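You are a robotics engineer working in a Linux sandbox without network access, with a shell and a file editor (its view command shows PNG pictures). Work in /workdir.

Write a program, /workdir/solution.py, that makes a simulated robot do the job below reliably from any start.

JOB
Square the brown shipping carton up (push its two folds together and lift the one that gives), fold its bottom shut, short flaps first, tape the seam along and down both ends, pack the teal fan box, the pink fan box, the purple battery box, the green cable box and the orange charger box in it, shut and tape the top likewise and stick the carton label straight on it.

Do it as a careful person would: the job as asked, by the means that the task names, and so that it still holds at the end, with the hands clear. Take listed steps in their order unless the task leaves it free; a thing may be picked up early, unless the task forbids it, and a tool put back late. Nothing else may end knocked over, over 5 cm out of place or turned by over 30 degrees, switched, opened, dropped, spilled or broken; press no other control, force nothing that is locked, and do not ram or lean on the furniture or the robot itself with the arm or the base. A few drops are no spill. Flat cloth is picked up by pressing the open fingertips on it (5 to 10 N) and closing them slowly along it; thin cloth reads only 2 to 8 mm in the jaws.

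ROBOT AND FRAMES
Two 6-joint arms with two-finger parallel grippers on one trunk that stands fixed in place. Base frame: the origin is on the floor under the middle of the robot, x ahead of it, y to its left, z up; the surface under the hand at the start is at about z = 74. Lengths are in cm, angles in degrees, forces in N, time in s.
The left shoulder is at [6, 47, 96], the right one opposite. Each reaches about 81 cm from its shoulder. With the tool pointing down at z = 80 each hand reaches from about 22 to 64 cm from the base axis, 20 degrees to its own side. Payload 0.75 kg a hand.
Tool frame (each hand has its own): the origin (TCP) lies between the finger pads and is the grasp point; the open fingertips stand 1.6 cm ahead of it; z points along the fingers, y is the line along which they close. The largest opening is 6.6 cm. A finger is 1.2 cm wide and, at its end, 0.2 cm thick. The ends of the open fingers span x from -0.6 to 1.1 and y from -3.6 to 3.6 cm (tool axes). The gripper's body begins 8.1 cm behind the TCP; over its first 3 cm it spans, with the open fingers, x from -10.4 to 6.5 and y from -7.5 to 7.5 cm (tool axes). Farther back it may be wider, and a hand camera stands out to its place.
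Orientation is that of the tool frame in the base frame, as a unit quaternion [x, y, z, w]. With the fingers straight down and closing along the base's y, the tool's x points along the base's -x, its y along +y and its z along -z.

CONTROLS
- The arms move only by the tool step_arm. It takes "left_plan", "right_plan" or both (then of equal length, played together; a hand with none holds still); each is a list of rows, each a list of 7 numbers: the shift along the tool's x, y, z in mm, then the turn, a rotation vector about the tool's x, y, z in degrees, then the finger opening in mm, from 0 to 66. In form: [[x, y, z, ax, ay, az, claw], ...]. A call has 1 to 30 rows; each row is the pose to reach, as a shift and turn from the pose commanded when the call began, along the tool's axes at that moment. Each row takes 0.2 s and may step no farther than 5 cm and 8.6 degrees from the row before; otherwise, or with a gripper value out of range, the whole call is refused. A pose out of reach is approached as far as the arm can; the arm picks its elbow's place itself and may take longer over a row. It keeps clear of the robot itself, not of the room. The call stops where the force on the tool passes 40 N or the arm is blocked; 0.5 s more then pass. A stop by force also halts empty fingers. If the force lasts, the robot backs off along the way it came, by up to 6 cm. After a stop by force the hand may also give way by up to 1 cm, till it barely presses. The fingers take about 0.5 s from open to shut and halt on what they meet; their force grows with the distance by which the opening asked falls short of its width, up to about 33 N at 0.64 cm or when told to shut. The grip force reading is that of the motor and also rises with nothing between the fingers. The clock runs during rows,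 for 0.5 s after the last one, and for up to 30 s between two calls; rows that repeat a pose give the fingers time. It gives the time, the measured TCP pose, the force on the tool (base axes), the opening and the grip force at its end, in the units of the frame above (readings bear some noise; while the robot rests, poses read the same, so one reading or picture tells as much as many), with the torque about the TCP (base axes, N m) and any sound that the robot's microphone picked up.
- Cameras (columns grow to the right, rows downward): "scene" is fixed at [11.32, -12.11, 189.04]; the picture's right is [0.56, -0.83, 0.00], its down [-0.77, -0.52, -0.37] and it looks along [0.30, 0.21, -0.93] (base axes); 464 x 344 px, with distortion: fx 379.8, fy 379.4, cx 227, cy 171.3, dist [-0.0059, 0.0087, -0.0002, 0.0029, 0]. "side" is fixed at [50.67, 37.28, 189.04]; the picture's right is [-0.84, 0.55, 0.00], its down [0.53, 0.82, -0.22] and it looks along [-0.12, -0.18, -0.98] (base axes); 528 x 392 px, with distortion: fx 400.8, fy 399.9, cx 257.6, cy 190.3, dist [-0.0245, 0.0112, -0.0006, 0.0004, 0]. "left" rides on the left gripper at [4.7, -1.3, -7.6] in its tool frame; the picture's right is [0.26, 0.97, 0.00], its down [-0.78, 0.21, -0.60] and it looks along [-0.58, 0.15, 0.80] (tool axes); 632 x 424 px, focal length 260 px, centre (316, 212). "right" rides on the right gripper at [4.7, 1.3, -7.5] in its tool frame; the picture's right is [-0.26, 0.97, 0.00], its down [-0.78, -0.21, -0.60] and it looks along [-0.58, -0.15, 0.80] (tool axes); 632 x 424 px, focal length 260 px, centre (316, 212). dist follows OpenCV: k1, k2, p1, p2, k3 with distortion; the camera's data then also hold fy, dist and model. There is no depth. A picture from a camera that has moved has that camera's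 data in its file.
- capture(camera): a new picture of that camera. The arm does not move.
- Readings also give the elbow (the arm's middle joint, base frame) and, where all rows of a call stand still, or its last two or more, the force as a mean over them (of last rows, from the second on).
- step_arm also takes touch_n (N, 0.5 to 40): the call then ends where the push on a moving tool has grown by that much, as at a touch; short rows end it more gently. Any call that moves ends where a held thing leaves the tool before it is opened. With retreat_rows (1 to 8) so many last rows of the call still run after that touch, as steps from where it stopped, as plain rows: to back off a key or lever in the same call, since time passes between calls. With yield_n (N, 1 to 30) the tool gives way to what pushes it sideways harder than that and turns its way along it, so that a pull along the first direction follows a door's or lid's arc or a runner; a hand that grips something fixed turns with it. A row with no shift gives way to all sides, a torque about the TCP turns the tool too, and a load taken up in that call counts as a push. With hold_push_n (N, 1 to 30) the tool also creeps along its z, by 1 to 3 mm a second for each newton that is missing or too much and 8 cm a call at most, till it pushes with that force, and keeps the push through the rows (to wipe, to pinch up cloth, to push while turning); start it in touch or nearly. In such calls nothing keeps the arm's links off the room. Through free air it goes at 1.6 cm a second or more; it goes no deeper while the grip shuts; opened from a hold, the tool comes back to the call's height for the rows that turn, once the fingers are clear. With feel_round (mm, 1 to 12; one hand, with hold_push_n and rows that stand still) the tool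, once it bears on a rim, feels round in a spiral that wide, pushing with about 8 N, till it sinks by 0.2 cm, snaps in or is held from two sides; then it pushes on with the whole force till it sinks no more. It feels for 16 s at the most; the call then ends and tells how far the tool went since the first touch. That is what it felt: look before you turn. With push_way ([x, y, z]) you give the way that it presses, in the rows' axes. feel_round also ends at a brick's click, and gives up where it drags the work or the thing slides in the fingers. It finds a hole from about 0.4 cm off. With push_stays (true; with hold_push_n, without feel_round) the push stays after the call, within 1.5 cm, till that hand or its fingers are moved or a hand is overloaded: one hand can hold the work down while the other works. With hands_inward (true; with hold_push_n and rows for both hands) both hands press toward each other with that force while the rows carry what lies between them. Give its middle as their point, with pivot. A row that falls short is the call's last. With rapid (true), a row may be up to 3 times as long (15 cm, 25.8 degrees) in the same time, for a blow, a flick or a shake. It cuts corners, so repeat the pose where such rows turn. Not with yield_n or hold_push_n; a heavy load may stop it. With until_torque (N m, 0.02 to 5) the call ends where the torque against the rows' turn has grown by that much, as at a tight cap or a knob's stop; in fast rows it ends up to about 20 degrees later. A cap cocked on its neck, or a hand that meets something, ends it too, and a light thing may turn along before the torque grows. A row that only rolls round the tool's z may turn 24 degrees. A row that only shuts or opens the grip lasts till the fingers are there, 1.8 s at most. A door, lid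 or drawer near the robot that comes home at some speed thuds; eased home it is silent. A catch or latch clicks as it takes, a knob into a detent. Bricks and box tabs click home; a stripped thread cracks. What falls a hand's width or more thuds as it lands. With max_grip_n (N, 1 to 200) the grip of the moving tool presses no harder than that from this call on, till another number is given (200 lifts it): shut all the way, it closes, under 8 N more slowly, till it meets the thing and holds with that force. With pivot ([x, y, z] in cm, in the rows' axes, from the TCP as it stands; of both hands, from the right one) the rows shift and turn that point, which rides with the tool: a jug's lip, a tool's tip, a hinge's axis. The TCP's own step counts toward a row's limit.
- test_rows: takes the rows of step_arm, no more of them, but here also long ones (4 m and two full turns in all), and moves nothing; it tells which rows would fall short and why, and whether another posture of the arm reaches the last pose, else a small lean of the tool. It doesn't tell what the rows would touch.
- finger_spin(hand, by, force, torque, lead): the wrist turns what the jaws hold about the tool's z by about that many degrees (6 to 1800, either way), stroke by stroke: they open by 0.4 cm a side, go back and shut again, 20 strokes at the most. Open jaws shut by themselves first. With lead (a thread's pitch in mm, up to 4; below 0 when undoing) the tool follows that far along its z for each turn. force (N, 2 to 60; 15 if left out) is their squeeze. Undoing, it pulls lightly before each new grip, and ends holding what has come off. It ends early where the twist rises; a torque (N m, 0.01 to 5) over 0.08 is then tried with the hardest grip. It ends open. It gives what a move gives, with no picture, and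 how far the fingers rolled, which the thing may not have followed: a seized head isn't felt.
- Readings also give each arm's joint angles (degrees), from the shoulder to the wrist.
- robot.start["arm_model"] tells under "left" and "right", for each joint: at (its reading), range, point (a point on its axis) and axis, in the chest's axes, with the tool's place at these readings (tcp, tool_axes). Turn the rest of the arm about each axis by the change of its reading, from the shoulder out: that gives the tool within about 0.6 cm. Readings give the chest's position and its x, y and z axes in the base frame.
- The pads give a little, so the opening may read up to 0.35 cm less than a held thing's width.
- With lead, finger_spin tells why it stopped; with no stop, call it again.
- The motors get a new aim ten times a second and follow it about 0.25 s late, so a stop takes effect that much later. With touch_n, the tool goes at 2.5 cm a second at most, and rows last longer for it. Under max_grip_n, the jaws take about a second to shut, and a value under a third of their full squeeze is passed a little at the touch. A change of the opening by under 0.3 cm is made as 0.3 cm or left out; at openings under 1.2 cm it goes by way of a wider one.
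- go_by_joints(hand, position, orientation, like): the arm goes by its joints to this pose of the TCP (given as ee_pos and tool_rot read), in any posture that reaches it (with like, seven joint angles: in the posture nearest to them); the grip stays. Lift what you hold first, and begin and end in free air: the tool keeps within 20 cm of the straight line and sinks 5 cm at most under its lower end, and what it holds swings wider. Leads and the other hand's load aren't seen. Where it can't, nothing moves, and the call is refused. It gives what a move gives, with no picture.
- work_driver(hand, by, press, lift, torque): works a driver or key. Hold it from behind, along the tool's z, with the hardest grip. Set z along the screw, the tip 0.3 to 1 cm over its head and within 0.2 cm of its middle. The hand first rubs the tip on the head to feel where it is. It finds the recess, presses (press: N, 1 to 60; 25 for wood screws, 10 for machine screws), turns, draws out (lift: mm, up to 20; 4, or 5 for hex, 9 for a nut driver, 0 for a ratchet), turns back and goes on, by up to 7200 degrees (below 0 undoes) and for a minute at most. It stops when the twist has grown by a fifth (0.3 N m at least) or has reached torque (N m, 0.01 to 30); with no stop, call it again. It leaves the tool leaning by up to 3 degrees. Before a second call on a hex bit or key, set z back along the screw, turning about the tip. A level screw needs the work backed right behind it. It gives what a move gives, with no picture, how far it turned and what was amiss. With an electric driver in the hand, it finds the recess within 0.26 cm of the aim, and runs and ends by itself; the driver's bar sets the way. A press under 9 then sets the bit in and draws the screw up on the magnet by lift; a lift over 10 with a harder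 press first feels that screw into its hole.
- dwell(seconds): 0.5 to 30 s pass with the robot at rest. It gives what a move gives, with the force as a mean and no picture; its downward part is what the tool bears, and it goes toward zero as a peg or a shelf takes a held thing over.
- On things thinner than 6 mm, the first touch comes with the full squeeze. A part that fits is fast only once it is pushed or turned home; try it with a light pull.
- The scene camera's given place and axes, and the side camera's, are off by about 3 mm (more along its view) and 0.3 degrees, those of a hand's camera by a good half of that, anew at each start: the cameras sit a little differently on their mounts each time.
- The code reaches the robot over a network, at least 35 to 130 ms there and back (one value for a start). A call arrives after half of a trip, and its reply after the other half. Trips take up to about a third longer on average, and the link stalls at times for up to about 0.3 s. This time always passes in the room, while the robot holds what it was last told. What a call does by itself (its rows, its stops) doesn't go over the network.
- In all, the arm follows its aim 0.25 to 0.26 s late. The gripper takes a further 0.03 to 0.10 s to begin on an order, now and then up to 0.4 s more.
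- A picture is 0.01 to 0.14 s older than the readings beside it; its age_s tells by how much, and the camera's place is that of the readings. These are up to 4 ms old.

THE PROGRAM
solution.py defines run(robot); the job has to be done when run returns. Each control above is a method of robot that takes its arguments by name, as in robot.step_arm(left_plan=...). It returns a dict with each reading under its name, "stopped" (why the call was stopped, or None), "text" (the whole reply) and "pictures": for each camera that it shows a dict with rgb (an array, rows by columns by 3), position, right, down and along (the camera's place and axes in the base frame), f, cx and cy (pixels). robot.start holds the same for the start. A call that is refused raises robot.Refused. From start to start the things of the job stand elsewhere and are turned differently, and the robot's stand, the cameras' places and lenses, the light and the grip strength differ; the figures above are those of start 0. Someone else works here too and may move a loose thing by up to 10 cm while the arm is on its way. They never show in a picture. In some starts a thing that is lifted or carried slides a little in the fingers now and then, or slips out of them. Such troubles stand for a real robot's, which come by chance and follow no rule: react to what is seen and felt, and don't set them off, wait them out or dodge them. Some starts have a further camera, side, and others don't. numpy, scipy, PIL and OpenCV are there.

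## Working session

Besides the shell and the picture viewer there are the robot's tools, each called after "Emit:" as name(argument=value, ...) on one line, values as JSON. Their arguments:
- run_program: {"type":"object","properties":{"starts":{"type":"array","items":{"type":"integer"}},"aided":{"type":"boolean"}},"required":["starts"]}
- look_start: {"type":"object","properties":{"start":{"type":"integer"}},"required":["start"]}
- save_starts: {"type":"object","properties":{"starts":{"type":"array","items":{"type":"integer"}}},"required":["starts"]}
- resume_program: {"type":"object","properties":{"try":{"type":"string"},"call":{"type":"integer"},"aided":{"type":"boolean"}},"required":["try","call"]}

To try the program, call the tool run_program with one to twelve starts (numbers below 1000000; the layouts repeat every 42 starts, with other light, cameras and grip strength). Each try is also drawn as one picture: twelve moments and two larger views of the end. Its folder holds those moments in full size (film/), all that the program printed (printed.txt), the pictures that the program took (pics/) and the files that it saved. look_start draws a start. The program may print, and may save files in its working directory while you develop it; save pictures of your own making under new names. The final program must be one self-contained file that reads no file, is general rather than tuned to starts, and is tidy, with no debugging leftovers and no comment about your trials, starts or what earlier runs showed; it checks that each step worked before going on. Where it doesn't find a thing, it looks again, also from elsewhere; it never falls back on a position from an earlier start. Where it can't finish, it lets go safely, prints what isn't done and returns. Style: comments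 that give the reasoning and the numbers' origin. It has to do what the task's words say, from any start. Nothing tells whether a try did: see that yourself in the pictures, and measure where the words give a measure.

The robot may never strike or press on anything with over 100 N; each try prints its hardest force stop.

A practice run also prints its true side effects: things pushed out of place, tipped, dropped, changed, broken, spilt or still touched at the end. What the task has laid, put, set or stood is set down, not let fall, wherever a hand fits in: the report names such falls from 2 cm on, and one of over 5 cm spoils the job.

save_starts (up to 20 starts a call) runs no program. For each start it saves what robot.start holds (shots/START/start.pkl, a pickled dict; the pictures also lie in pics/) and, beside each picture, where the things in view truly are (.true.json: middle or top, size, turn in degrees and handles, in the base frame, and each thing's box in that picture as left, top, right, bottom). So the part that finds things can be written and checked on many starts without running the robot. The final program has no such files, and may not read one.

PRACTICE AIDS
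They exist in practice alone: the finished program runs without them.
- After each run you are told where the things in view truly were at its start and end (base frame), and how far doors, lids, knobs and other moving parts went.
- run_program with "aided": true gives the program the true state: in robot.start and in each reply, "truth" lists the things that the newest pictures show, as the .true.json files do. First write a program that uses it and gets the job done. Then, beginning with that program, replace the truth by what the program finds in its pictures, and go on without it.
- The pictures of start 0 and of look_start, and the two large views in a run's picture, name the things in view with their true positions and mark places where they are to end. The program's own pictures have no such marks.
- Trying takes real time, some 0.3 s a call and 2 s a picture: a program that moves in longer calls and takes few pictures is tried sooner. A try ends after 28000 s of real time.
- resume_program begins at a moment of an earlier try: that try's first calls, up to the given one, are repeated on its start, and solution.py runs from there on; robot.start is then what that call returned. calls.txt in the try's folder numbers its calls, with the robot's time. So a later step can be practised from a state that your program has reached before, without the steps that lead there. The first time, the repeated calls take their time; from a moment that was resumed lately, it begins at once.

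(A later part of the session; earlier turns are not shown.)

```bash
cd /workdir; cat src/A_run.py; cat src/4_bench.py
```

```text
# ---------------------------------------------------------------------------------------------
# The job
# ---------------------------------------------------------------------------------------------

class Job(Labeller):

    def let_go(self):
        """Sets down what the hands hold and takes them back out of the way, as far as the arms allow."""
        def back_off(arm):
            way = arm.here(TCP)
            self.arms.grip(max(arm.way.claw, min(arm.opening + 0.6, OPEN)), arm)
            steeper = rot(Y, 12 * max(way.axes[0, 2], 0)) @ way.axes  # backing level, it would meet the base plate
            self.move({arm: arm.reaching(way.backed(6, axes=steeper).shifted(Z))}, step=1.5, touching=True)
            self.lift(arm)

        actions = [self.return_gun, *(lambda arm=arm: back_off(arm) for arm in self.both), lambda: self.withdraw(*self.both)]
        for action in actions:
            try:
                action()
            except (Trouble, self.arms.robot.Refused) as trouble:
                print(f"While letting go, {trouble}.")

    def attempt(self, name, step):
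        """Each step begins with a look at how things stand, so it can be begun anew."""
        for _ in range(3):
            try:
                step()
                return True
            except (Trouble, self.arms.robot.Refused) as trouble:
                print(f"While {name}, {trouble}.")
                self.let_go()
        return False

    def steps(self):
        return [("finding the things", self.survey),
                ("squaring the carton", self.square),
                ("standing it bottom up", self.stand_on_head),
                ("folding the bottom shut", lambda: self.shut(BOTTOM)),
                ("taping the bottom to one end", lambda: self.tape_right_end(BOTTOM, False)),
                ("turning the carton round", lambda: self.turn_round(BOTTOM)),
                ("taping the bottom to the other end", lambda: self.tape_right_end(BOTTOM, True)),
                ("turning it upright", self.turn_upright),
                *((f"packing the {colour} box", lambda colour=colour: self.pack(colour)) for colour in BOXES),
                ("folding the top shut", lambda: self.shut(TOP)),
                ("taping the top to one end", lambda: self.tape_right_end(TOP, False)),
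                ("turning the carton round", lambda: self.turn_round(TOP)),
                ("taping the top to the other end", lambda: self.tape_right_end(TOP, True)),
                ("sticking the label on", self.stick_label)]


def run(robot):
    job = Job(robot)
    steps = job.steps()
    while steps and job.attempt(*steps[0]):
        del steps[0]
    print("Not done: " + "; ".join(name for name, _ in steps) + "." if steps else "The carton is packed and labelled.")


# ---------------------------------------------------------------------------------------------
# The bench: what stands where
# ---------------------------------------------------------------------------------------------

def looking(target, axes, distance):
    """Has the target in the half of the hand camera's picture that the fingers leave free."""
    return Way(target, axes, OPEN, at=vec(4.7, 0, -7.6) + distance * vec(-sin(17), 0, cos(17)))


class Bench:
    """Finds the things and keeps their places."""

    def __init__(self, robot):
        self.arms = Arms(robot)
        self.eyes = Eyes(robot, self.arms)
        self.left, self.right = self.both = self.arms.both
        self.move = self.arms.move
        self.carton = self.angle = self.spot = self.gun = self.label = None
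        self.twist = 0.0
        self.boxes = {}
        self.seen = None, []
        self.taping = None  # while the tape gun is out of its place: the height of the seam
        self.folded = False  # whether the long flaps that are up have been down once

    def lookout(self, arm, back=0):
        """High and to the side of the carton, looking at it and hiding little from the fixed cameras."""
        return looking(vec(37, 4, 80), pointing(-70 * arm.side, 62), 47 + back)

    def withdraw(self, *arms):
        away = [arm for arm in arms if np.abs(arm.aim - arm.joints(self.lookout(arm))).max() > 0.1]
        if away:
            self.move({arm: self.lookout(arm) for arm in away}, step=4, turn=8, swing=True)

    def lift(self, arm):
        """Takes the hand straight up, until what it holds is over the carton's flaps."""
        way = replace(arm.way, push=0 * Z)
        heights = np.linspace(0, max(TABLE + OVER_FLAPS + 3 - (way.tcp + way.axes @ TIP)[2], 0), 5)
        path = [arm.reaching(way.shifted(height * Z)) for height in heights[1:]]
        if any(arm.solve(station) is None for station in path):
            path = arm.stiff_wristed(path[-1])
        self.move({arm: path}, step=2.5)

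    def views(self, *arms):
        """From the fixed cameras and these hands; the last ones again if no arm has moved since."""
        if self.seen[0] != (self.arms.calls, arms):
            self.seen = (self.arms.calls, arms), self.eyes.room() + [self.eyes.hand(arm) for arm in arms]
        return list(self.seen[1])

    def sweep(self, arm):
        """Views of this arm's side of the table from above, for what the fixed cameras miss."""
        for x, y in ((31, 38), (48, 34), (44, 16), (27, 20)):
            self.move({arm: looking(vec(x, y * arm.side, TABLE), DOWN, 42)}, step=4, turn=8, swing=True)
            yield self.eyes.hand(arm)

    def seek(self, thing, arm, views, allowed=lambda points: True):
        """The thing's place, if need be after looking from elsewhere."""
        place = thing.search(views, allowed)
        if place is None:
            views = list(self.sweep(arm))
            place = thing.search(views + self.eyes.room(), allowed)
            self.withdraw(arm)
        if place is None:
            raise Trouble(f"the {thing.name} is nowhere to be seen")
        return place

    def seek_box(self, colour, views):
        """The orange box is nearly the colour of the carton and of the leaflet's drawings; it is not sought there."""
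        def allowed(points):
            beside = (np.abs(self.carton.local(points)[..., :2]) > self.footprint).any(-1)
            return (beside & (points[..., 1] > 8) & ((points[..., 0] < self.far) | (points[..., 1] > 28))
                    if colour == "orange" else points[..., 1] > -15)
        return self.seek(BOXES[colour], self.left, views, allowed)

    def seek_gun(self, views):
        return self.seek(GUN, self.right, views, lambda points: points[..., 1] < 5)

    def seek_label(self, views):
        return self.seek(LABEL, self.right, views, lambda points: points[..., 1] < -18)

    def survey(self):
        """Calibrates the arms, lines the fixed cameras up with them on the flat carton, and finds all things."""
        self.arms.zero(*self.both)
        self.eyes.calibrate()
        self.withdraw(*self.both)
        views = self.views(*self.both)
        rough = self.seek(FLAT_CARTON, self.right, views)
        self.carton, self.footprint = FLAT_CARTON.refine(views[-2:], rough) or rough, (15, 22)
        self.eyes.line_up(views, CARD, placed(self.carton, *FLAT_CARTON.parts))
        self.move({arm: looking(vec(41, 38 * arm.side, TABLE), DOWN, 45) for arm in self.both},
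                  step=4, turn=8, swing=True)
        views += [self.eyes.hand(arm) for arm in self.both]
        self.measure_table(views)
        self.gun, self.label = self.seek_gun(views), self.seek_label(views)
        self.boxes = {colour: self.seek_box(colour, views) for colour in BOXES}
        self.withdraw(*self.both)

    def measure_table(self, views):
        """The table's near edge, the wall 5 cm beyond its left end, and the leaflet's foot behind the carton."""
        grid = table_grid(0)
        green = np.max([view.sample(view.mask("table"), grid) for view in views[-2:]], axis=0)
        self.near = grid[np.argmax(green.mean(1) > 0.1), 0, 0]
        self.wall = grid[0, green.mean(0) > 0.1, 1].max(initial=55) + 5
        steepest = min(views[:len(self.eyes.fixed)], key=lambda view: view.axes[2, 2])
        paper = cv2.blur(steepest.sample(steepest.mask("white"), grid), (9, 3)) > 0.6
        paper &= (grid[..., 0] > 45) & (np.abs(grid[..., 1] - 5) < 20)
        self.far = grid[paper, 0].min(initial=76)

    def gap(self, points):
        """How far each point is from the loose things and the leaflet."""
        blocks = [*gun_blocks(self.gun), feeder_block(self.label),
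                  *(Block(place, SIZES[colour]) for colour, place in self.boxes.items())]
        return np.min([self.far - points[..., 0], *(b.gap(points) for b in blocks)], axis=0)

    def roomiest(self, places, points, margin, cost):
        """The cost and the cheapest of these places, where the points keep their margin or come nearest to it."""
        turns = {yaw: points @ rot(Z, yaw).T for yaw in {place.yaw for place in places}}
        lack = np.maximum(margin - self.gap(np.array([turns[p.yaw] + (p.x, p.y, TABLE) for p in places])), 0).max(1)
        costs = 20 * lack + [cost(place) for place in places]
        return costs.min(), places[costs.argmin()]

    def find_carton(self, thing, *arms, spread=(3, 3, 10)):
        """Looks, also with these hands, where the carton was left, then as far around as someone may have moved it."""
        self.withdraw(*arms)
        for attempt in range(3):
            views = self.views(*arms)
            place = thing.refine(views, self.carton, spread)
            if place is None or place.distance(self.carton) > 3:
                place = thing.refine(views, thing.refine(views, self.carton, (12, 12, 30)) or self.carton, spread)
            if place:
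                self.carton = replace(place, yaw=self.carton.yaw + wrap(place.yaw - self.carton.yaw, 180))
                return views
            if arms:
                self.move({arm: self.lookout(arm, 3 + 3 * attempt) for arm in arms}, swing=True)
        raise Trouble("the carton does not look as it should by now")

    def approach(self, arm, thing, place, hover, seek):
        """Hovers over the thing until a look from there finds it right under the hand."""
        for attempt in range(5):
            self.move({arm: hover(place)}, step=4, swing=True)
            self.arms.settle(arm)
            found = thing.refine([self.eyes.hand(arm)], place)
            print('approach', thing.name, *(np.round(list(vars(p).values()), 2) for p in (place, found) if p))
            if found and found.distance(place) < 1.5:
                hover(found)
                return found
            if found is None:
                self.withdraw(arm)
            place = found or seek(self.views(arm))
        raise Trouble(f"the {thing.name} is not found from near by")
```

```bash
cd /workdir; cat src/7_tape.py; cat src/9_label.py
```

```text
# ---------------------------------------------------------------------------------------------
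# Taping
# ---------------------------------------------------------------------------------------------

# In the gun's frame: where the handle is gripped, the roller's middle, and the centre of its 4.5 N.
HANDLE, ROLLER, GUN_CENTRE = vec(-8.5, -1.8, 2.9), vec(14.1, -5.0, 3.4), vec(2.5, 0.2, 2.9)
ROLLER_RADIUS, NOSE, TAPE = 1.1, 23.5, 4.8
IN_LINE = np.column_stack([Z, Y, -X])  # the gun's axes in the tool's, with the handle along the fingers
GUN_LOAD = 4.5, IN_LINE @ (GUN_CENTRE - HANDLE)


class Taper(Folder):

    def on_handle(self, raised=0.0, claw=0.0):
        """The hand on the gun's handle, which is raised about the nose; at 50 degrees they are in line."""
        frame = self.gun.axes @ rot(X, self.lean)
        return Way(self.gun(*HANDLE) + NOSE * frame @ vec(1 - cos(raised), 0, sin(raised)),
                   frame @ pointing(0, np.interp(raised, (10, 50), (90, 50))), claw, at=TCP)

    def hanging(self, height):
        return Way(self.gun(*HANDLE + (*self.plumb, NOSE + height)), self.gun.axes @ DOWN, 0, at=TCP)

    def dragging(self, raised):
        """On the way from in line to hanging, at the height at which the nose still bears on the table."""
        way = self.on_handle(50).toward(self.hanging(0), (raised - 50) / 40)
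        return way.shifted(Z * (TABLE + 0.2 + NOSE * sin(raised) + HANDLE[2] * cos(raised) - way.point[2]))

    def choose_lift(self, top):
        """Leans the hand away from the carton, and has the gun come to hang where it meets nothing on the way.

        Should it slip out there, it topples toward the robot; from 48 cm out it stays off the base plate.
        """
        blocks = Block(self.carton, (2 * WIDE, 2 * LONG, top)), feeder_block(self.label), *BASE

        def cost(plumb):
            self.plumb = plumb
            if self.right.solve(self.hanging(8), spare=3) is None:
                return np.inf
            ways = [self.dragging(raised) for raised in range(58, 91, 8)]
            body = np.vstack([way.tcp + (np.vstack(GUN_PARTS[1:]) - HANDLE) @ (way.axes @ IN_LINE).T for way in ways])
            return 20 * max(2 - min(b.gap(body).min() for b in blocks), 0) + np.hypot(ways[-1].point[0] - 48, 2 * plumb[1])

        for self.lean in range(0, 21, 4):
            way = self.on_handle()
            if clearance(way.tcp, way.axes, blocks[:1]) > 0.7:
                break
        self.plumb = min(itertools.product(range(-8, 21, 2), range(-10, 5)), key=cost)

    def take_gun(self, top):
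        """Takes the gun so that it points along the fingers; held crosswise it would twist out of them.

        With its nose left on the table, it turns between the pads as the handle is raised. The pads
        hold so little twist that the nose must stay down until the gun hangs nearly plumb.
        """
        right, home = self.right, self.gun

        def hover(gun):
            self.gun = gun
            self.choose_lift(top)
            return self.on_handle(claw=5.6).backed(11)

        for _ in range(3):
            self.approach(right, GUN, self.gun, hover, self.seek_gun)
            self.move({right: self.on_handle(claw=5.6)}, step=1.5)
            self.arms.grip(0, right)
            if self.holds_gun():
                self.taping = top
                raising = [self.on_handle(a) for a in range(4, 53, 4)]
                lifting = [*map(self.dragging, (58, 66, 74, 82)), self.hanging(4)]
                if self.gun.distance(home) < 3:  # or else someone has moved it
                    self.gun = home
                self.move({right: raising}, step=2, turn=5)
                right.load = GUN_LOAD
                self.move({right: lifting}, step=1.5, turn=4)
                return
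            self.arms.grip(5.6, right)
            self.move({right: hover(self.gun)})
        raise Trouble("the tape gun's handle cannot be gripped")

    def put_gun(self):
        right = self.right
        self.move({right: self.hanging(5)}, swing=True)
        self.move({right: [self.dragging(60).shifted(6 * Z), self.on_handle(50).shifted(Z)]}, step=1.5, turn=4, touching=True)
        right.load = None
        self.move({right: [self.on_handle(a) for a in range(50, 13, -4)]}, step=2, turn=5, touching=True)
        if right.opening > 2.55:  # held by the handle's sides, it has come down on edge and is laid over onto its plate
            self.move({right: replace(self.on_handle(9), axes=self.gun.axes @ rot(X, -55) @ DOWN)}, turn=4, touching=True)
        else:
            self.move({right: self.on_handle(6)}, step=2, touching=True)
            self.arms.touch(right, self.on_handle().shifted(-0.6 * Z), 10, step=0.25)
        self.arms.grip(5.6, right)
        self.move({right: right.way.backed(12)})

    def find_tumbled_gun(self, top):
        """Its red parts' pose, first guessed from the points in space that nearly all views show red."""
        views = [*self.sweep(self.right), *self.eyes.room()]
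        grid = np.vstack([table_grid(height)[:, :66] for height in range(2, 24, 2)])
        votes = sum(view.sample(view.votes(GUN.paint), grid) for view in views)
        red = grid[votes > max(votes.max() - 1.5, 1.5)]
        if len(red) < 10:
            raise Trouble("the tape gun is nowhere to be seen")
        for view in views:
            view.overlook("brown", *placed(self.carton, standing((2 * WIDE + 2, 2 * LONG + 2, top + 1))))
        along = np.linalg.svd(red - red.mean(0), full_matrices=False)[2][0]
        guesses = ((*red.mean(0) - 2 * way, heading(way), -60 * way[2], roll)
                   for way in (along, -along) for roll in range(0, 360, 90))
        fits = (fit(views, GUN_PAINT, tumbled_gun, guess, (3, 3, 3, 20, 20, 30)) for guess in guesses)
        return max(fits, key=lambda numbers: cover(views, GUN_PAINT, tumbled_gun(*numbers)))

    def fetch_gun(self, top):
        """Takes it from above however it lies; with the hand turned to suit the side that is up, it then hangs as usual."""
        right, numbers = self.right, self.find_tumbled_gun(top)
        middle, (yaw, pitch, roll) = tumbled_gun(*numbers)[0].mean(0), numbers[3:]
        level, flip = rot(Z, yaw), 180 * (cos(roll - 45) < 0)
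        blocks = Block(self.carton, (2 * WIDE, 2 * LONG, top)), feeder_block(self.label)

        def station(along, skew, lean, dip):
            return Way(middle + level @ rot(Y, pitch) @ X * along, level @ rot(X, lean) @ pointing(flip + skew, dip), 5.6, at=TCP)

        def lifting(way, skew):
            """The pads hold the gun up to 22 degrees off plumb, so the hand leans as much while the nose lifts off."""
            hanging = Way(vec(*(middle + level @ X * 3)[:2], TABLE + NOSE + 10),
                          level @ rot(Y, -22) @ pointing(flip + skew, 90), way.claw, at=TCP)
            return [right.reaching(way.toward(hanging, share)) for share in (0.25, 0.5, 0.75, 1)]

        def cost(grip):
            way = station(*grip)
            angles = [right.solve(station, spare=2) for station in (way, way.backed(3), way.backed(6), *lifting(way, grip[1]))]
            if any(q is None for q in angles) or np.abs(np.diff(angles, axis=0)).max() > 60:
                return np.inf
            tips = way.tcp + np.array([finger(-1), finger(1)]) @ way.axes.T
            room = min(clearance(way.tcp, way.axes, blocks), *(b.gap(tips).min() for b in blocks))
            own = min(clearance(way.tcp, way.axes, BASE), *(b.gap(tips).min() - 1.5 for b in BASE))
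            return (20 * max(1 - room, 0) + 200 * max(1 - own, 0) + 100 * (grip[0] > 0)
                    + np.abs(grip - vec(0, 0, wrap(roll, 90) / 2, 90)) @ (2, 1, 0.5, 0.5))

        choice = min(itertools.product((-0.5, 3, 5), (-20, 0, 20, 180), range(-30, 31, 15), (65, 90, 115)), key=cost)
        print('tumbled', np.round([*middle, yaw, pitch, roll], 1), choice)
        grip = station(*choice)
        self.move({right: lifting(grip, choice[1])[-1]}, swing=True)
        self.move({right: [*lifting(grip.backed(6), choice[1])[-2::-1], grip.backed(6)]})
        self.arms.touch(right, grip, 10, step=1)
        self.arms.grip(0, right)
        if not self.holds_gun():
            raise Trouble("the fingers missed the tape gun")
        if choice[0] > 0:  # held so near the roll, the handle cannot swing in under the palm; it is only dragged clear
            clear = right.reaching(grip.shifted(unit(self.gun(8, 0, grip.point[2] - TABLE) - grip.point) * 10))
            self.move({right: clear}, step=1.5, touching=True)
            self.arms.touch(right, clear.shifted(Z * (TABLE + 2.5 - clear.point[2])), 8, step=0.5)
            return
        right.load = GUN_LOAD
        self.move({right: lifting(replace(grip, claw=0), choice[1])}, step=1.5, touching=True)
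        self.move({right: self.hanging(8)}, swing=True)
        self.put_gun()

    def holds_gun(self):
        """The handle is 2.2 by 2.9 cm."""
        return self.right.way.claw == 0 and 1.8 < self.right.opening < 3.6

    def gun_is_back(self):
        self.lift(self.right)
        self.move({self.right: self.right.reaching(looking(self.gun(-3, 0, 3), DOWN, 36))}, step=4, swing=True)
        place = GUN.refine([self.eyes.hand(self.right)], self.gun)
        print('back', place and (self.gun.local(place()), place.yaw - self.gun.yaw))
        return place and place.distance(self.gun) < 2.5 and abs(wrap(place.yaw - self.gun.yaw)) < 10

    def return_gun(self):
        """Lays it back where it was taken from, also if it has slipped out on the way."""
        right = self.right
        for _ in range(8):
            try:
                if right.load and self.holds_gun():  # up and off the carton first
                    roller = right.here(self.rolling(0, 0, 0).at).point
                    if roller[1] > self.carton.y - LONG - 8:
                        self.move({right: replace(right.way.shifted(vec(0, -2, 4)), push=0 * Z)})
                    self.move({right: self.rolling(-23, max(roller[2] - TABLE, 12), 70)})
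                    self.put_gun()
                elif self.taping:
                    self.arms.grip(5.6, right)
                right.load = None
                if not self.taping or self.gun_is_back():
                    self.taping = None
                    return
                self.fetch_gun(self.taping)
            except Trouble as trouble:
                print(f"While putting the tape gun back, {trouble}.")
                self.arms.push_again()
        raise Trouble("the tape gun cannot be put back")

    def rolling(self, y, height, dip, along=0.0, down=0.0):
        """The gun's roller over the seam, its handle toward the right and raised by `dip`.

        Pressed down, the arm carries it sideways by a millimetre for each newton.
        """
        twist = rot(Y, self.twist)
        return Way(self.carton(-0.1 * down, y, height), self.carton.axes @ pointing(90, dip, 90) @ twist.T, 0,
                   self.carton.axes @ vec(0, along, -down), twist @ IN_LINE @ (ROLLER - HANDLE))

    def aim_gun(self, top, start, taped):
        """Hovers over the seam and finds how far the gun is twisted between the pads.

        The tape only takes within 1.3 cm of the seam, which is 3 degrees of twist. The left hand looks
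        along the seam, or at the first strip's end, and sees the tape at the gun's nose.
        """
        right, (across, ahead, _), self.twist = self.right, self.carton.axes.T, 0.0
        self.move({right: self.rolling(-20, max(top + 5, 18), 50)}, swing=True)
        for _ in range(4):
            self.move({right: self.rolling(start - 1, top + ROLLER_RADIUS + 3, 45)})
            self.arms.settle(right)
            view, roller = self.eyes.hand(self.left), right.here(right.way.at).point
            nose, clear = view.band(view.tan, line(roller + ahead, 2 * Z), across, TAPE)
            if taped:
                seam, plain = view.band(view.tan, line(self.carton(0, LONG, top - 1), -2 * Z), across, TAPE)
            else:
                seam, plain = view.band(view.shade, line(self.carton(0, 5, top), 6 * ahead), across, 0.3)
            print('aim', np.round([nose, clear, seam, plain], 2), right.force)
            if clear < 0.15:
                raise Trouble("the tape gun sits askew in the hand")
            off = nose - (seam if plain > 0.1 and abs(seam) < 2 else 0)
            self.twist -= np.degrees(off / NOSE)
            if abs(off) < 0.7:
                return

    def lay_strip(self, top, start):
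        """Rolls tape from `start` along the seam, over its right end and down the wall, and cuts it.

        The gun rocks in the jaws: on the top its roller trails by 2.5 cm, on the wall it hangs 2.7 cm low.
        """
        right, high, out = self.right, top + ROLLER_RADIUS, -LONG - ROLLER_RADIUS

        def roll(*stations, **how):
            self.move({right: [self.rolling(*station) for station in stations]}, **how)
            return right.here(right.way.at).point[2] - right.way.point[2]

        roll((start, high + 2, 45))
        self.arms.heard.clear()
        roll((start, high + 0.5, 45), (start - 2, high - 0.8, 45, 0, 8), (start - 4, high - 0.8, 45, -2, 8), step=0.8)
        if "rip" not in " ".join(self.arms.heard):  # no tape comes off the roll
            roll((start - 4, high + 3, 45))
            return
        roll((-5, high - 0.8, 45, -3, 8), (out - 0.5, high - 0.8, 36, -1, 8), step=1)
        for past in (2.6, 3.6, 4.6):  # until the roller is not held up by the top any more
            roll((out - past, high + 0.4, 31, -2, 1), step=0.6)
            held = roll((out - past + 0.5, top - 0.7, 30, 0, 1), step=0.8, hold=1)
            print('corner', past, held, right.force)
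            if held < 0.7:
                break
        roll((out + 0.4, top - 0.7, 30, 6, 2), (out + 0.4, top - 1.3, 30, 6, 3), step=0.8)
        low = max(top - 5.5, 7)  # where the nose still clears the table
        roll((out + 0.4, low, 30, 6, 3), step=1)
        roll((out - 0.6, low - 0.3, 48, 4, 3), (out - 2.2, low - 0.5, 65, 3, 2), step=1.5, turn=4)
        roll((out - 4, low - 0.5, 65, 0, 1), (out - 9, low - 0.5, 65), step=1.5)
        print('strip', self.arms.heard)

    def see_tape(self, top):
        """Looks at the seam's right half and tells how far from its middle on it is taped without a gap."""
        view = self.find_carton(carton(top), self.right)[-1]
        way = np.arange(0, LONG + 6, 0.2)
        tan = view.sample(view.tan, np.array([[self.carton(x, -min(s, LONG), top - max(s - LONG, 0)) for s in way]
                                              for x in (-4, -1, 0, 1, 4)]))
        bare = (np.median(tan[1:4], axis=0) - tan[::4].min(0) < 0.1) & (np.abs(way - LONG) > 1)
        print('taped', way[bare].min(initial=way[-1]), np.round((np.median(tan[1:4], axis=0) - tan[::4].min(0))[::4] * 100).astype(int))
        return way[bare].min(initial=way[-1])

    def hold_down(self, top):
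        """The left fingertips astride the seam's left end, so that the tape does not drag the carton."""
        astride = self.tip((OPEN / 2, LONG - 1.6, top), -90, 38, claw=OPEN)
        self.move({self.left: astride.shifted(4 * Z)}, swing=True)
        self.move({self.left: [astride, replace(astride, push=-12 * Z)]}, step=1.2)

    def release(self):
        if self.left.way.push.any():
            free = self.left.way.shifted(3 * Z, push=0 * Z)
            self.move({self.left: [free, free.backed(6)]})

    def tape_right_end(self, top, second):
        """The left hand holds the flaps down, and does not let go of them while they are not taped."""
        start = 8 if second else 3
        for _ in range(5):
            taped = self.see_tape(top)
            if taped > LONG + 5:
                self.release()
                self.folded = False
                return
            if second or taped > 4:
                self.release()
                self.hold_down(top)
            elif not self.left.way.push.any():
                self.shut(top)
                self.find_carton(carton(top), self.right)
            try:
                self.take_gun(top)
                self.aim_gun(top, start, second)
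                self.lay_strip(top, start)
            except Trouble as trouble:
                print(f"While taping, {trouble}.")
                self.arms.push_again()
            self.return_gun()
        raise Trouble("the tape does not take")


# ---------------------------------------------------------------------------------------------
# The label
# ---------------------------------------------------------------------------------------------

HELD = LABEL_SIZE[0] / 2 - 1.6  # from its middle to the fingertips, within the 2.4 cm that overhang the feeder
LABEL_ASIDE = 4.6  # from the seam to its middle: the leaflet shows it centred on a long flap
STUCK_LABEL = replace(LABEL, paint=(("white",), ("table", "brown")), parts=(block(LABEL_SIZE, (0, 0, TOP)),))


class Labeller(Packer):

    def take_label(self):
        """Pinches its free end, as level as the tape gun and the robot's base plate allow, and peels it off."""
        right = self.right

        def hover(label):
            self.label = label
            return right.reaching(looking(label(0, 0, LABEL_HEIGHT), label.axes @ DOWN, 24))

        def station(dip, claw, back=0.0, height=0.0):
            return Way(self.label(-HELD - back, 0, LABEL_HEIGHT + height), self.label.axes @ pointing(0, dip, 90), claw,
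                       cocked=True)

        def cost(dip):
            way = station(dip, 3, 3)
            if any(right.solve(station(dip, 3, back, height), spare=2) is None for back, height in ((0, 0), (3, 8))):
                return np.inf
            return dip + 30 * max(1 - clearance(way.tcp, way.axes, BASE + gun_blocks(self.gun)), 0)

        self.approach(right, LABEL, self.label, hover, self.seek_label)
        dip = min(range(25, 56, 5), key=cost)
        self.move({right: station(dip, 3, 3, 8)}, swing=True)
        self.move({right: station(dip, 3, 3)}, step=2)
        self.arms.settle(right, within=0.12)
        # The hand rises as it shuts, or the upper fingertip would come down on the feeder's edge.
        self.move({right: [station(dip, 3), station(dip, 1.8, 0, 0.3), station(dip, 0, 0, 0.9)]}, step=1, hold=4, touching=True)
        self.move({right: [station(dip, 0, 0.5, 2), station(dip, 0, 3, 6)]}, step=0.7)
        self.move({right: station(25, 0, 5, 14)}, step=1.5)

    def over_flap(self, height, back=0.0, claw=0.0):
        """The label's held end over its place. At a dip of 25 degrees the lower finger lies almost flat."""
        twist = rot(Y, self.twist)
        return Way(self.carton(LABEL_ASIDE, -HELD - back, TOP + height), self.carton.axes @ pointing(90, 25, 90) @ twist.T,
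                   claw, cocked=True)

    def aim_label(self):
        """Holds the label over the carton and turns it straight; tells whether there is one in the fingers."""
        def shape(along, across, twist, droop):
            axes = self.carton.axes @ rot(Z, 90) @ rot(Y, droop) @ rot(Z, twist)
            return [self.right.here().point + (block(LABEL_SIZE) + (HELD + along, across, 0)) @ axes.T]

        self.twist = 0.0
        self.move({self.right: self.over_flap(9),
                   self.left: looking(self.carton(LABEL_ASIDE, 0, TOP + 5), pointing(-90, 70), 22)}, swing=True)
        for _ in range(3):
            self.arms.settle(self.right)
            views = [self.eyes.hand(self.left)]
            numbers = fit(views, STUCK_LABEL.paint, shape, (0, 0, 0, 39), (1, 1.5, 20, 5))
            share, area = evidence(views, STUCK_LABEL.paint, shape(*numbers))
            print('label', np.round(numbers, 1), share, area)
            if share < 0.7 or area < 40:
                return False
            if abs(numbers[2]) < 2:
                break
            self.twist += numbers[2]
            self.move({self.right: self.over_flap(9)})
        return True

    def lay_label(self):
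        """The free end goes down first. The left hand holds it there while the right one draws away, then smooths it."""
        left, right = self.both

        def pressing(y, height, claw, down=0.0):
            return Way(self.carton(LABEL_ASIDE, y, TOP + height), self.carton.axes @ pointing(-90, 65), claw, -down * Z)

        for _ in range(3):
            self.take_label()
            if self.aim_label():
                break
            self.withdraw(*self.both)
        else:
            raise Trouble("the label does not come off its feeder")
        self.move({right: self.over_flap(0.6)}, step=0.8, touching=True)
        self.move({left: pressing(3, 4, 4)}, swing=True)
        self.move({left: pressing(3, 0, 4, 8)}, step=1)
        self.move({right: [self.over_flap(1, 0, 1), self.over_flap(1, 1.5, 1), self.over_flap(1.2, 4, 1),
                           self.over_flap(8, 8, 1)]}, step=0.7)
        self.withdraw(right)
        for claw in (0.8, 3.2, 5.6):
            for end in (-5.1, 5.1):
                self.move({left: [replace(left.way.shifted(1.2 * Z), push=0 * Z), pressing(-end / 4, 1.2, claw),
                                  pressing(-end / 4, 0, claw, 7), pressing(end, 0, claw, 7)]}, step=0.8)
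        self.move({left: pressing(5, 5, OPEN)})

    def label_skew(self):
        """How far the label on the carton is turned from its edges; None if there is none on it."""
        views = self.find_carton(carton(TOP), *self.both)
        aim = self.carton.moved(LABEL_ASIDE, 0, 90)
        label = STUCK_LABEL.refine(views, aim)
        print('stuck', label and (self.carton.local(label()), wrap(label.yaw - self.carton.yaw - 90, 180)))
        return abs(wrap(label.yaw - aim.yaw, 180)) if label and label.distance(aim) < 6 else None

    def stick_label(self):
        if self.label_skew() is None:
            self.lay_label()
        skew = self.label_skew()
        if skew is None or skew > 6:
            raise Trouble("no label lies straight on the carton")
```

```bash
cd /workdir; cat src/3_things.py; sed -n 1,298p src/2_eyes.py
```

```text
# ---------------------------------------------------------------------------------------------
# The things. Sizes are measured on them; each has its own frame, with heights above the table.
# ---------------------------------------------------------------------------------------------

def table_grid(height):
    """Points a cm apart over the part of the table that the hands reach."""
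    x, y = np.meshgrid(np.arange(14.0, 76), np.arange(-56.0, 70), indexing="ij")
    return np.dstack([x, y, np.full_like(x, TABLE + height)])


@dataclass(frozen=True)
class Thing:
    name: str
    paint: tuple        # its colours, and those that show where it is not
    parts: tuple        # its coloured parts, each a convex cloud of points
    patch: float        # half the width of the first part, by which it is sought
    area: float         # cm2 of its colours that a clear view shows at least
    period: float = 180
    share: float = 0.75  # of the outline that has its colours at least

    def shape(self, x, y, yaw):
        return placed(Place(x, y, yaw), *self.parts)

    def refine(self, views, guess, spread=(2, 2, 8)):
        """Its place near the guess, or None if what is there does not look like it."""
        x, y, yaw = fit(views, self.paint, self.shape, (guess.x, guess.y, guess.yaw), spread)
        share, area = evidence(views, self.paint, self.shape(x, y, yaw))
        return Place(x, y, wrap(yaw, self.period)) if share > self.share and area > self.area else None

    def search(self, views, allowed=lambda points: True):
        """Its place anywhere on the table. Steep views count most, as low ones smear it along their line."""
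        middle = self.parts[0].mean(0)
        grid = table_grid(middle[2])
        seen = sum(view.sample(view.mask(*self.paint[0]), grid) * view.axes[2, 2] ** 2 for view in views)
        spots = cv2.GaussianBlur(seen, (0, 0), self.patch) - cv2.GaussianBlur(seen, (0, 0), 2 * self.patch)
        spots *= allowed(grid)
        for _ in range(3):
            spot = grid[np.unravel_index(spots.argmax(), spots.shape)]
            guesses = [Place(*spot[:2], yaw).moved(*-middle[:2]) for yaw in np.arange(0, self.period, 6)]
            guess = max(guesses, key=lambda place: cover(views, self.paint, placed(place, *self.parts)))
            place = self.refine(views, guess, (1 + self.patch, 1 + self.patch, 15))
            if place:
                return place
            spots[np.linalg.norm(grid - spot, axis=2) < 2 * self.patch] = 0
        return None


def standing(size):
    return block(vec(*size), (0, 0, size[2] / 2))


FAN, SMALL, CHARGER = (18.4, 5.9, 6.6), (7.2, 4.0, 2.4), (7.0, 4.2, 3.4)
SIZES = dict(teal=FAN, pink=FAN, purple=SMALL, green=SMALL, orange=CHARGER)
BOXES = {colour: Thing(colour + " box", ((colour,), ("table",)), (standing(size),), size[1] / 2,
                       0.25 * size[0] * size[1]) for colour, size in SIZES.items()}

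# From near by, over the dark table, a hand camera overexposes them, the orange one to a pale brown.
PALE_BOXES = {colour: replace(box, paint=(("brown" if colour == "orange" else colour, "white"), ("table",)))
              for colour, box in BOXES.items()}

CARD = ("brown",), ("table", "white")
FLAT_CARTON = Thing("flat carton", CARD, (standing((28.4, 42.7, 1.1)),), 10, 400)

# The tape gun lies on its side, x from the handle to the nose; its roll's hub and its handle are red.
GUN = Thing("tape gun", (("red",), ("table", "brown", "white")),
            (disc(3.7, (3.63, 0.85, 5.3)), block(vec(13.0, 2.15, 2.85), (-8.85, -1.8, 2.85))), 3, 35, 360)

# Its whole outline, for when it has fallen: handle, roll and the tape that runs to the nose.
GUN_PAINT = ("red", "brown"), ("table",)
GUN_PARTS = (GUN.parts[1], np.r_[disc(5.6, (3.6, 0.85, 0.5)), disc(5.6, (3.6, 0.85, 5.3))],
             block(vec(5.7, 4, 4.8), (12.5, -3.6, 2.9)))


def tumbled_gun(x, y, z, yaw, pitch, roll):
    """With the middle of its handle at this point, or as near to it as lets the gun rest on the table."""
    axes = rot(Z, yaw) @ rot(Y, pitch) @ rot(X, roll)
    parts = [(part - GUN_PARTS[0].mean(0)) @ axes.T for part in GUN_PARTS]
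    resting = TABLE - np.vstack(parts)[:, 2].min()
    return [part + (x, y, np.clip(z, resting, resting + 1)) for part in parts]


LABEL_SIZE, LABEL_HEIGHT = vec(11.4, 7.6, 0), 7.5
LABEL = Thing("label", (("white",), ("table", "dark")), (block(LABEL_SIZE, (0, 0, LABEL_HEIGHT)),), 3, 40)

# The squared carton, x across it and y along its seams: half its outer size, and its panels.
WIDE, LONG, WALL, FLAP = 9.35, 12.9, 10.1, 9.15
BOARD = 0.35  # the card's thickness; the folds lie in its inner face
BOTTOM, TOP = 19.4, 10.4  # height of the shut bottom while it stands on its top flaps, and of the shut top
OVER_FLAPS = BOARD + WALL + FLAP + 2.5


def upper_edge(side, angle):
    """Of the carton lying open toward the robot, its end walls at `angle` to the table (90 is square)."""
    across = 2 * (WIDE - BOARD)
    return vec(0, side * (LONG - BOARD + BOARD * sin(angle)) - across * cos(angle), 2 * BOARD + across * sin(angle))


def tube(x, y, yaw, angle):
    section = [vec(0, LONG, 0), vec(0, -LONG, 0), upper_edge(1, angle), upper_edge(-1, angle)]
    return placed(Place(x, y, yaw), np.array([p + X * k * (WALL / 2 + FLAP) for p in section for k in (-1, 0, 1)]))


def carton(height, share=0.75):
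    """The square carton with an outline this high, as its flaps stand."""
    return Thing("carton", CARD, (standing((2 * WIDE, 2 * LONG, height)),), 8, 200, share=share)


def creased(top):
    """With only its long flaps standing."""
    flaps = (block(vec(BOARD, 2 * LONG, FLAP), (side * WIDE, 0, top + FLAP / 2 - BOARD)) for side in (-1, 1))
    return replace(carton(top, 0.5), parts=(*carton(top).parts, *flaps))


HEADSTAND, OPEN_CARTON = carton(WALL + 2 * FLAP, 0.4), carton(BOARD + WALL + FLAP, 0.5)


@dataclass(frozen=True)
class Block:
    """Something to keep clear of."""
    place: Place
    size: tuple

    def gap(self, points):
        beyond = np.abs(self.place.local(points)) - vec(*self.size) * (0.5, 0.5, 1)
        return np.linalg.norm(np.maximum(beyond, 0), axis=-1) + np.minimum(beyond.max(-1), 0)


def gun_blocks(gun):
    """Handle, roll (as an eight-pointed star within its circle's reach) and nose."""
    return [Block(gun.moved(-8.0, -1.2), (14.8, 3.4, 4.3)), Block(gun.moved(12.5, -3.6), (5.7, 5.2, 5.6)),
            *(Block(gun.moved(3.63, 0.85, a), (10.9, 4.5, 5.8)) for a in (0, 45, 90, 135))]


def feeder_block(label):
    return Block(label.moved(2.6), (11.8, 12.0, LABEL_HEIGHT))


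# The robot's own base plate and the arms' pedestals on it, with the margin that the robot keeps from them.
BASE = [Block(Place(0, 0), (35, 160, 9.7)), *(Block(Place(0, y), (35, 28, 14)) for y in (-47, 47))]
# The hand behind its fingers, in the tool's axes: their rail, the camera, the bracket opposite it, the wrist.
HAND_BODY = np.r_[block(vec(3.6, 15, 2.5), (0, 0, -9.35)), block(vec(2.3, 5, 2.2), (5.35, 0, -8.5)),
                  block(vec(4.9, 5.2, 4), (-7.95, 0, -11.5)), block(vec(6, 7, 6), (0, 0, -HAND))]


def clearance(tcp, axes, blocks):
    return min(b.gap(tcp + HAND_BODY @ axes.T).min() for b in blocks)


# ---------------------------------------------------------------------------------------------
# Seeing
# ---------------------------------------------------------------------------------------------

def block(size, centre=(0, 0, 0)):
    """Points along the edges of a box."""
    grid = np.array(list(itertools.product((-1, -0.5, 0, 0.5, 1), repeat=3)))
    return grid[(np.abs(grid) == 1).sum(1) >= 2] * size / 2 + centre


def disc(radius, centre):
    return np.array([vec(cos(a), sin(a), 0) * radius + centre for a in range(0, 360, 20)])


def line(start, by):
    return np.linspace(start, start + by, 16)


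def placed(place, *parts):
    return [place() + part @ place.axes.T for part in parts]


class View:
    """A picture with its camera's pose, and its pixels sorted by colour."""

    def __init__(self, picture, white):
        self.rgb = picture["rgb"]
        self.position = vec(*picture["position"])
        self.axes = np.column_stack([picture["right"], picture["down"], picture["along"]])
        self.focal = vec(picture["f"], picture.get("fy", picture["f"]))
        self.centre = vec(picture["cx"], picture["cy"])
        self.lens = picture.get("dist", np.zeros(5))
        self.white = white
        self.sums = {}

    def project(self, points):
        """Pixel coordinates (a pixel's middle is at .5) and depth."""
        local = (points - self.position) @ self.axes
        x, y = (local[:, :2] / np.maximum(local[:, 2:], 0.1)).T
        k1, k2, p1, p2, k3 = self.lens
        r = np.minimum(x * x + y * y, 1.5)
        scale = 1 + r * (k1 + r * (k2 + r * k3))
        bent = np.column_stack([x * scale + 2 * p1 * x * y + p2 * (r + 2 * x * x),
                                y * scale + p1 * (r + 2 * y * y) + 2 * p2 * x * y])
        return bent * self.focal + self.centre, local[:, 2]

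    def sample(self, image, points):
        """The image's values at these points (rows by columns by 3); 0 where they are out of view."""
        pixels, depth = self.project(points.reshape(-1, 3))
        pixels[depth < 2] = -10
        pixels = (np.clip(pixels, -10, 2000) - 0.5).astype(np.float32).reshape(*points.shape[:2], 2)
        return cv2.remap(image.astype(np.float32), pixels, None, cv2.INTER_LINEAR)

    @cached_property
    def hsv(self):
        return cv2.split(cv2.cvtColor(cv2.GaussianBlur((self.rgb / self.white).astype(np.float32), (0, 0), 0.6),
                                      cv2.COLOR_RGB2HSV))

    @cached_property
    def masks(self):
        """The hue bands lie midway between the things' own hues."""
        hue, saturation, value = self.hsv
        coloured = (saturation > 0.24) & (saturation * value > 0.06)
        # The teal box is only some 20 degrees off the table's hue, so that is taken from the picture.
        teal = np.median(np.r_[hue[coloured & (hue > 140) & (hue < 175)], [163] * 500]) + 9
        bands = dict(red=(352, 373), brown=(13, 55), green=(65, 138), table=(138, teal), teal=(teal, 200),
                     purple=(245, 300), pink=(300, 352))
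        masks = {name: coloured & ((hue - a) % 360 < b - a) for name, (a, b) in bands.items()}
        return dict(masks, orange=masks["brown"] & (hue < 29) & (saturation > 0.44), white=~coloured & (value > 0.62),
                    dark=~coloured & (value <= 0.62), none=np.zeros_like(coloured))

    def mask(self, *colours):
        return np.any([self.masks[colour] for colour in colours], axis=0)

    def overlook(self, colour, part):
        """Counts this colour as unknown inside the outline of a convex part."""
        outline = cv2.convexHull(np.clip(self.project(part)[0], -5000, 5000).astype(np.int32))
        self.masks[colour] = cv2.fillConvexPoly(self.masks[colour].astype(np.uint8), outline, 0) > 0

    @property
    def tan(self):
        """How deep a brown each pixel is: about 0.4 on the card and 0.7 on the tape."""
        return self.hsv[1] * self.masks["brown"]

    @property
    def shade(self):
        return -np.log(self.hsv[2] + 0.02)

    def band(self, image, points, across, width):
        """How far `across` from these points a band of this width stands out in the image, and by how much."""
        offsets, count = np.arange(-160, 161) / 20, int(width * 20)
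        profile = self.sample(image, points[:, None] + offsets[:, None] * across).mean(0)
        inner, outer = (np.convolve(profile, np.ones(k), "same") for k in (count + 1, count + 17))
        contrast = (inner / (count + 1) - (outer - inner) / 16) * (np.abs(offsets) < 4)
        return offsets[contrast.argmax()], contrast.max()

    def votes(self, paint):
        """+1 on the thing's colours, -1 on those that it cannot have, 0 on what may hide it."""
        return self.mask(*paint[0]).astype(np.float32) - self.mask(*paint[1])

    def covered(self, paint, part):
        """The sum of the votes inside the outline of a convex part, to a fraction of a pixel."""
        if paint not in self.sums:
            self.sums[paint] = np.pad(np.cumsum(self.votes(paint), axis=1), ((0, 0), (1, 1)))
        sums = self.sums[paint]
        pixels, depth = self.project(part)
        if (depth > 2).sum() < 3:
            return 0.0
        a = cv2.convexHull(pixels[depth > 2].astype(np.float32))[:, 0].astype(float)
        b = np.roll(a, 1, axis=0)
        y = np.arange(max(0, np.ceil(a[:, 1].min() * 2 - 0.5)), min(len(sums) * 2, a[:, 1].max() * 2 - 0.5)) / 2 + 0.25
        share = (y[:, None] - a[:, 1]) / (b[:, 1] - a[:, 1] + 1e-9)
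        x, crosses = a[:, 0] + share * (b[:, 0] - a[:, 0]), (share >= 0) & (share <= 1)
        ends = np.clip([np.where(crosses, x, 1e4).min(1), np.where(crosses, x, -1e4).max(1)], 0, sums.shape[1] - 2)
        row, column = y.astype(int), ends.astype(int)
        at_ends = sums[row, column] + (ends - column) * (sums[row, column + 1] - sums[row, column])
        return float((at_ends[1] - at_ends[0]).sum() / 2)


def cover(views, paint, parts):
    return sum(view.covered(paint, part) for view in views for part in parts)


def fit(views, paint, shape, guess, spread):
    """The numbers for which the outline of shape(*numbers) covers the thing's colours best.

    `spread` is how far each number may be from its guess: a coarse scan of that range keeps the
    simplex search that follows off a neighbour's edge.
    """
    guess, spread = vec(*guess), vec(*spread)

    def cost(scaled):
        return 1e-3 * scaled @ scaled - cover(views, paint, shape(*(guess + scaled * spread)))

    best = np.zeros(len(guess))
    for width in (1.0, 0.4):
        for axis in np.eye(len(guess)):
            best = min((best + axis * k for k in np.linspace(-width, width, 9)), key=cost)
    for size in (0.2, 0.05):
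        best = minimize(cost, best, method="Nelder-Mead", options=dict(
            initial_simplex=np.vstack([best, best + size * np.eye(len(guess))]), xatol=0.004, fatol=1e9)).x
    return guess + best * spread


def evidence(views, paint, parts):
    """The share of the known pixels in the outline that are the thing's, and how many cm2 these are."""
    good = bad = area = 0.0
    for view in views:
        own = sum(view.covered((paint[0], ("none",)), part) for part in parts)
        good, bad = good + own, bad - sum(view.covered((("none",), paint[1]), part) for part in parts)
        area = max(area, own * (np.linalg.norm(parts[0].mean(0) - view.position) / view.focal[0]) ** 2)
    return good / max(good + bad, 1), area


class Eyes:
    """Takes pictures and puts their cameras where they truly are."""

    def __init__(self, robot, arms):
        self.robot, self.arms = robot, arms
        self.white = {name: self.white_of(picture["rgb"]) for name, picture in robot.start["pictures"].items()}
        self.fixed = [name for name in self.white if name not in ("left", "right")]
        self.shift = {name: np.zeros(2) for name in self.fixed}

    @staticmethod
    def white_of(rgb):
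        """A camera's white: the brightest of the nearly grey pixels, which are paper or wall."""
        pixels = rgb.reshape(-1, 3).astype(float)
        grey = pixels[pixels.min(1) > 0.72 * pixels.max(1)]
        low, high = np.percentile(grey.sum(1), [88, 98])
        return grey[(grey.sum(1) >= low) & (grey.sum(1) <= high)].mean(0)

    def picture(self, name):
        return self.robot.capture(camera=name)["pictures"][name]

    def room(self):
        """New views from the fixed cameras."""
        views = [View(self.picture(name), self.white[name]) for name in self.fixed]
        for name, view in zip(self.fixed, views):
            view.centre += self.shift[name]
        return views

    def line_up(self, views, paint, parts):
        """Shifts the fixed cameras' pictures so that they show these parts where the hands see them."""
        for name, view in zip(self.fixed, views):
            def shape(right, down):
                slope = view.axes[:, :2] @ (vec(right, down) / view.focal)
                return [part + np.outer((part - view.position) @ view.axes[:, 2], slope) for part in parts]
            self.shift[name] = np.clip(fit([view], paint, shape, (0, 0), (5, 5)), -8, 8)
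            view.centre += self.shift[name]

    def hand(self, arm):
        view = View(self.picture(arm.name), self.white[arm.name])
        view.position, view.axes = self.true_camera(arm, arm.angles, view, arm.offset, arm.mount)
        return view

    @staticmethod
    def true_camera(arm, angles, view, offset, mount):
        (read, read_axes), (true, true_axes) = arm.forward(angles), arm.forward(angles + offset)
        change = true_axes @ read_axes.T
        return true + change @ (view.position - read) + true_axes @ mount[:3], change @ view.axes @ turned(mount[3:])

    # Postures in which both hand cameras see the leaflet ahead, with the wrists bent so differently
    # that each joint's offset shows.
    CALIBRATION_POSTURES = np.array([[65, -25, 143, -76, 47, 91], [52, 8, 89, -29, 49, 18], [25, -2, 113, 56, 32, -74],
                                     [70, -29, 143, -90, 34, -83], [82, 1, 122, -72, 73, -43]], float)
    # Expected size of the six offsets and of the camera's shift and turn, from the robot's description.
    CALIBRATION_SPREAD = vec(1.5, 0.4, 0.4, 2.5, 2.5, 2.5, 0.17, 0.17, 0.17, 0.17, 0.17, 0.17)

    def calibrate(self):
        """Finds the joints' offsets as those with which the rays to the same specks meet."""
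        shots = []
        for posture in self.CALIBRATION_POSTURES:
            self.arms.move({arm: Way(*arm.forward(posture), OPEN, at=TCP) for arm in self.arms.both},
                           step=4, turn=8, swing=True, hold=1)
            for arm in self.arms.both:
                shots.append((arm, arm.angles, View(self.picture(arm.name), self.white[arm.name])))
        unknowns = self.adjust(shots, *self.match(shots))
        for arm, values in zip(self.arms.both, unknowns.reshape(2, 12)):
            arm.aim, arm.wanted = (q + values[:6] - arm.offset for q in (arm.aim, arm.wanted))
            arm.offset, arm.mount = values[:6], values[6:]
            arm.way = Way(*arm.forward(arm.aim), OPEN, at=TCP)
            self.white[arm.name] = np.median([self.white_of(v.rgb) for a, _, v in shots if a is arm], axis=0)

    @staticmethod
    def match(shots):
        """Specks seen in three or more shots: for each sighting its speck, its shot and its ray's slopes."""
        sift, matcher = cv2.SIFT_create(contrastThreshold=0.02, enable_precise_upscale=True), cv2.BFMatcher()
        slopes, looks = [], []
        for _, _, view in shots:
            points, look = sift.detectAndCompute(cv2.cvtColor(view.rgb, cv2.COLOR_RGB2GRAY), None)
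            slopes.append((np.array([p.pt for p in points]) + 0.5 - view.centre) / view.focal)
            looks.append(np.sqrt(look / look.sum(1, keepdims=True)))
        groups = {}
        for i, j in itertools.combinations(range(len(shots)), 2):
            pairs = np.array([(m.queryIdx, m.trainIdx) for m, second in matcher.knnMatch(looks[i], looks[j], k=2)
                              if m.distance < 0.75 * second.distance]).reshape(-1, 2).astype(int)
            # Specks on the fingers stay put in the picture and tell nothing.
            pairs = pairs[np.linalg.norm(slopes[i][pairs[:, 0]] - slopes[j][pairs[:, 1]], axis=1) > 0.01]
            if len(pairs) < 12:
                continue
            _, agree = cv2.findEssentialMat(slopes[i][pairs[:, 0]], slopes[j][pairs[:, 1]], np.eye(3),
                                            cv2.RANSAC, 0.999, 0.003)
            if agree is not None and agree.sum() >= 12:
                for a, b in pairs[agree.ravel() > 0]:
                    group = groups.get((i, a), frozenset({(i, a)})) | groups.get((j, b), frozenset({(j, b)}))
                    groups.update(dict.fromkeys(group, group))
        tracks = [g for g in set(groups.values()) if 3 <= len(g) == len({shot for shot, _ in g})]
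        if len(tracks) < 30:
            raise Trouble("the hand cameras show too little to calibrate the arms by")
        seen = np.array([(k, shot, *slopes[shot][point]) for k, track in enumerate(tracks) for shot, point in track])
        return seen[:, 0].astype(int), seen[:, 1].astype(int), seen[:, 2:]

    def adjust(self, shots, speck, shot, slopes):
        """Bundle adjustment by Gauss-Newton steps; `width` is the miss (a slope) beyond which a sighting fades."""
        spread = np.tile(self.CALIBRATION_SPREAD, 2)
        unknowns = np.zeros(24)

        def cameras(values):
            own = dict(zip(self.arms.both, values.reshape(2, 12)))
            poses = [self.true_camera(arm, angles, view, own[arm][:6], own[arm][6:]) for arm, angles, view in shots]
            return np.array([p for p, _ in poses])[shot], np.array([a for _, a in poses])[shot]

        def misses(origin, axes, points):
            local = np.einsum("nji,nj->ni", axes, points[speck] - origin)
            depth = np.maximum(local[:, 2:], 3)
            return local[:, :2] / depth - slopes, depth

        def per_speck(values):
            total = np.zeros((speck.max() + 1, *values.shape[1:]))
            np.add.at(total, speck, values)
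            return total

        for width in vec(25, 15, 10, 6, 4, 3, 2, 2, 1.5, 1, 1, 1) / 260:
            origin, axes = cameras(unknowns)
            rays = np.einsum("nij,nj->ni", axes, np.c_[slopes, np.ones(len(slopes))])
            across = np.eye(3) - rays[:, :, None] * rays[:, None, :] / (rays ** 2).sum(1)[:, None, None]
            trust = np.ones(len(rays))
            for _ in range(5):
                weighted = across * (trust + 1e-6)[:, None, None]
                points = np.linalg.solve(per_speck(weighted) + 1e-9 * np.eye(3), per_speck(weighted @ origin[..., None]))[..., 0]
                miss, depth = misses(origin, axes, points)
                trust = (depth[:, 0] > 12) / (1 + (miss ** 2).sum(1) / width ** 2) ** 2
            weight = (np.sqrt(trust * (per_speck(trust)[speck] > 1.5)) / (width / 2))[:, None, None]
            by_point = weight * np.stack([misses(origin, axes, points + 1e-3 * d)[0] - miss for d in np.eye(3)], 2) / 1e-3
            by_unknown = weight * np.stack([misses(*cameras(unknowns + 1e-3 * d), points)[0] - miss
                                            for d in np.eye(24)], 2) / 1e-3
            # The specks' own places are solved for and taken out (Schur complement).
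            rest = np.concatenate([by_unknown, weight * miss[..., None]], axis=2)
            transposed = by_point.transpose(0, 2, 1)
            follow = np.linalg.solve(per_speck(transposed @ by_point) + 1e-6 * np.eye(3), per_speck(transposed @ rest))
            rest = (rest - by_point @ follow[speck]).reshape(-1, 25)
            unknowns -= np.linalg.solve(rest[:, :24].T @ rest[:, :24] + np.diag(spread ** -2),
                                        rest[:, :24].T @ rest[:, 24] + unknowns / spread ** 2)
        if (trust > 0.25).mean() < 0.4:
            raise Trouble("the hand cameras' pictures do not agree with one another")
        return unknowns
```

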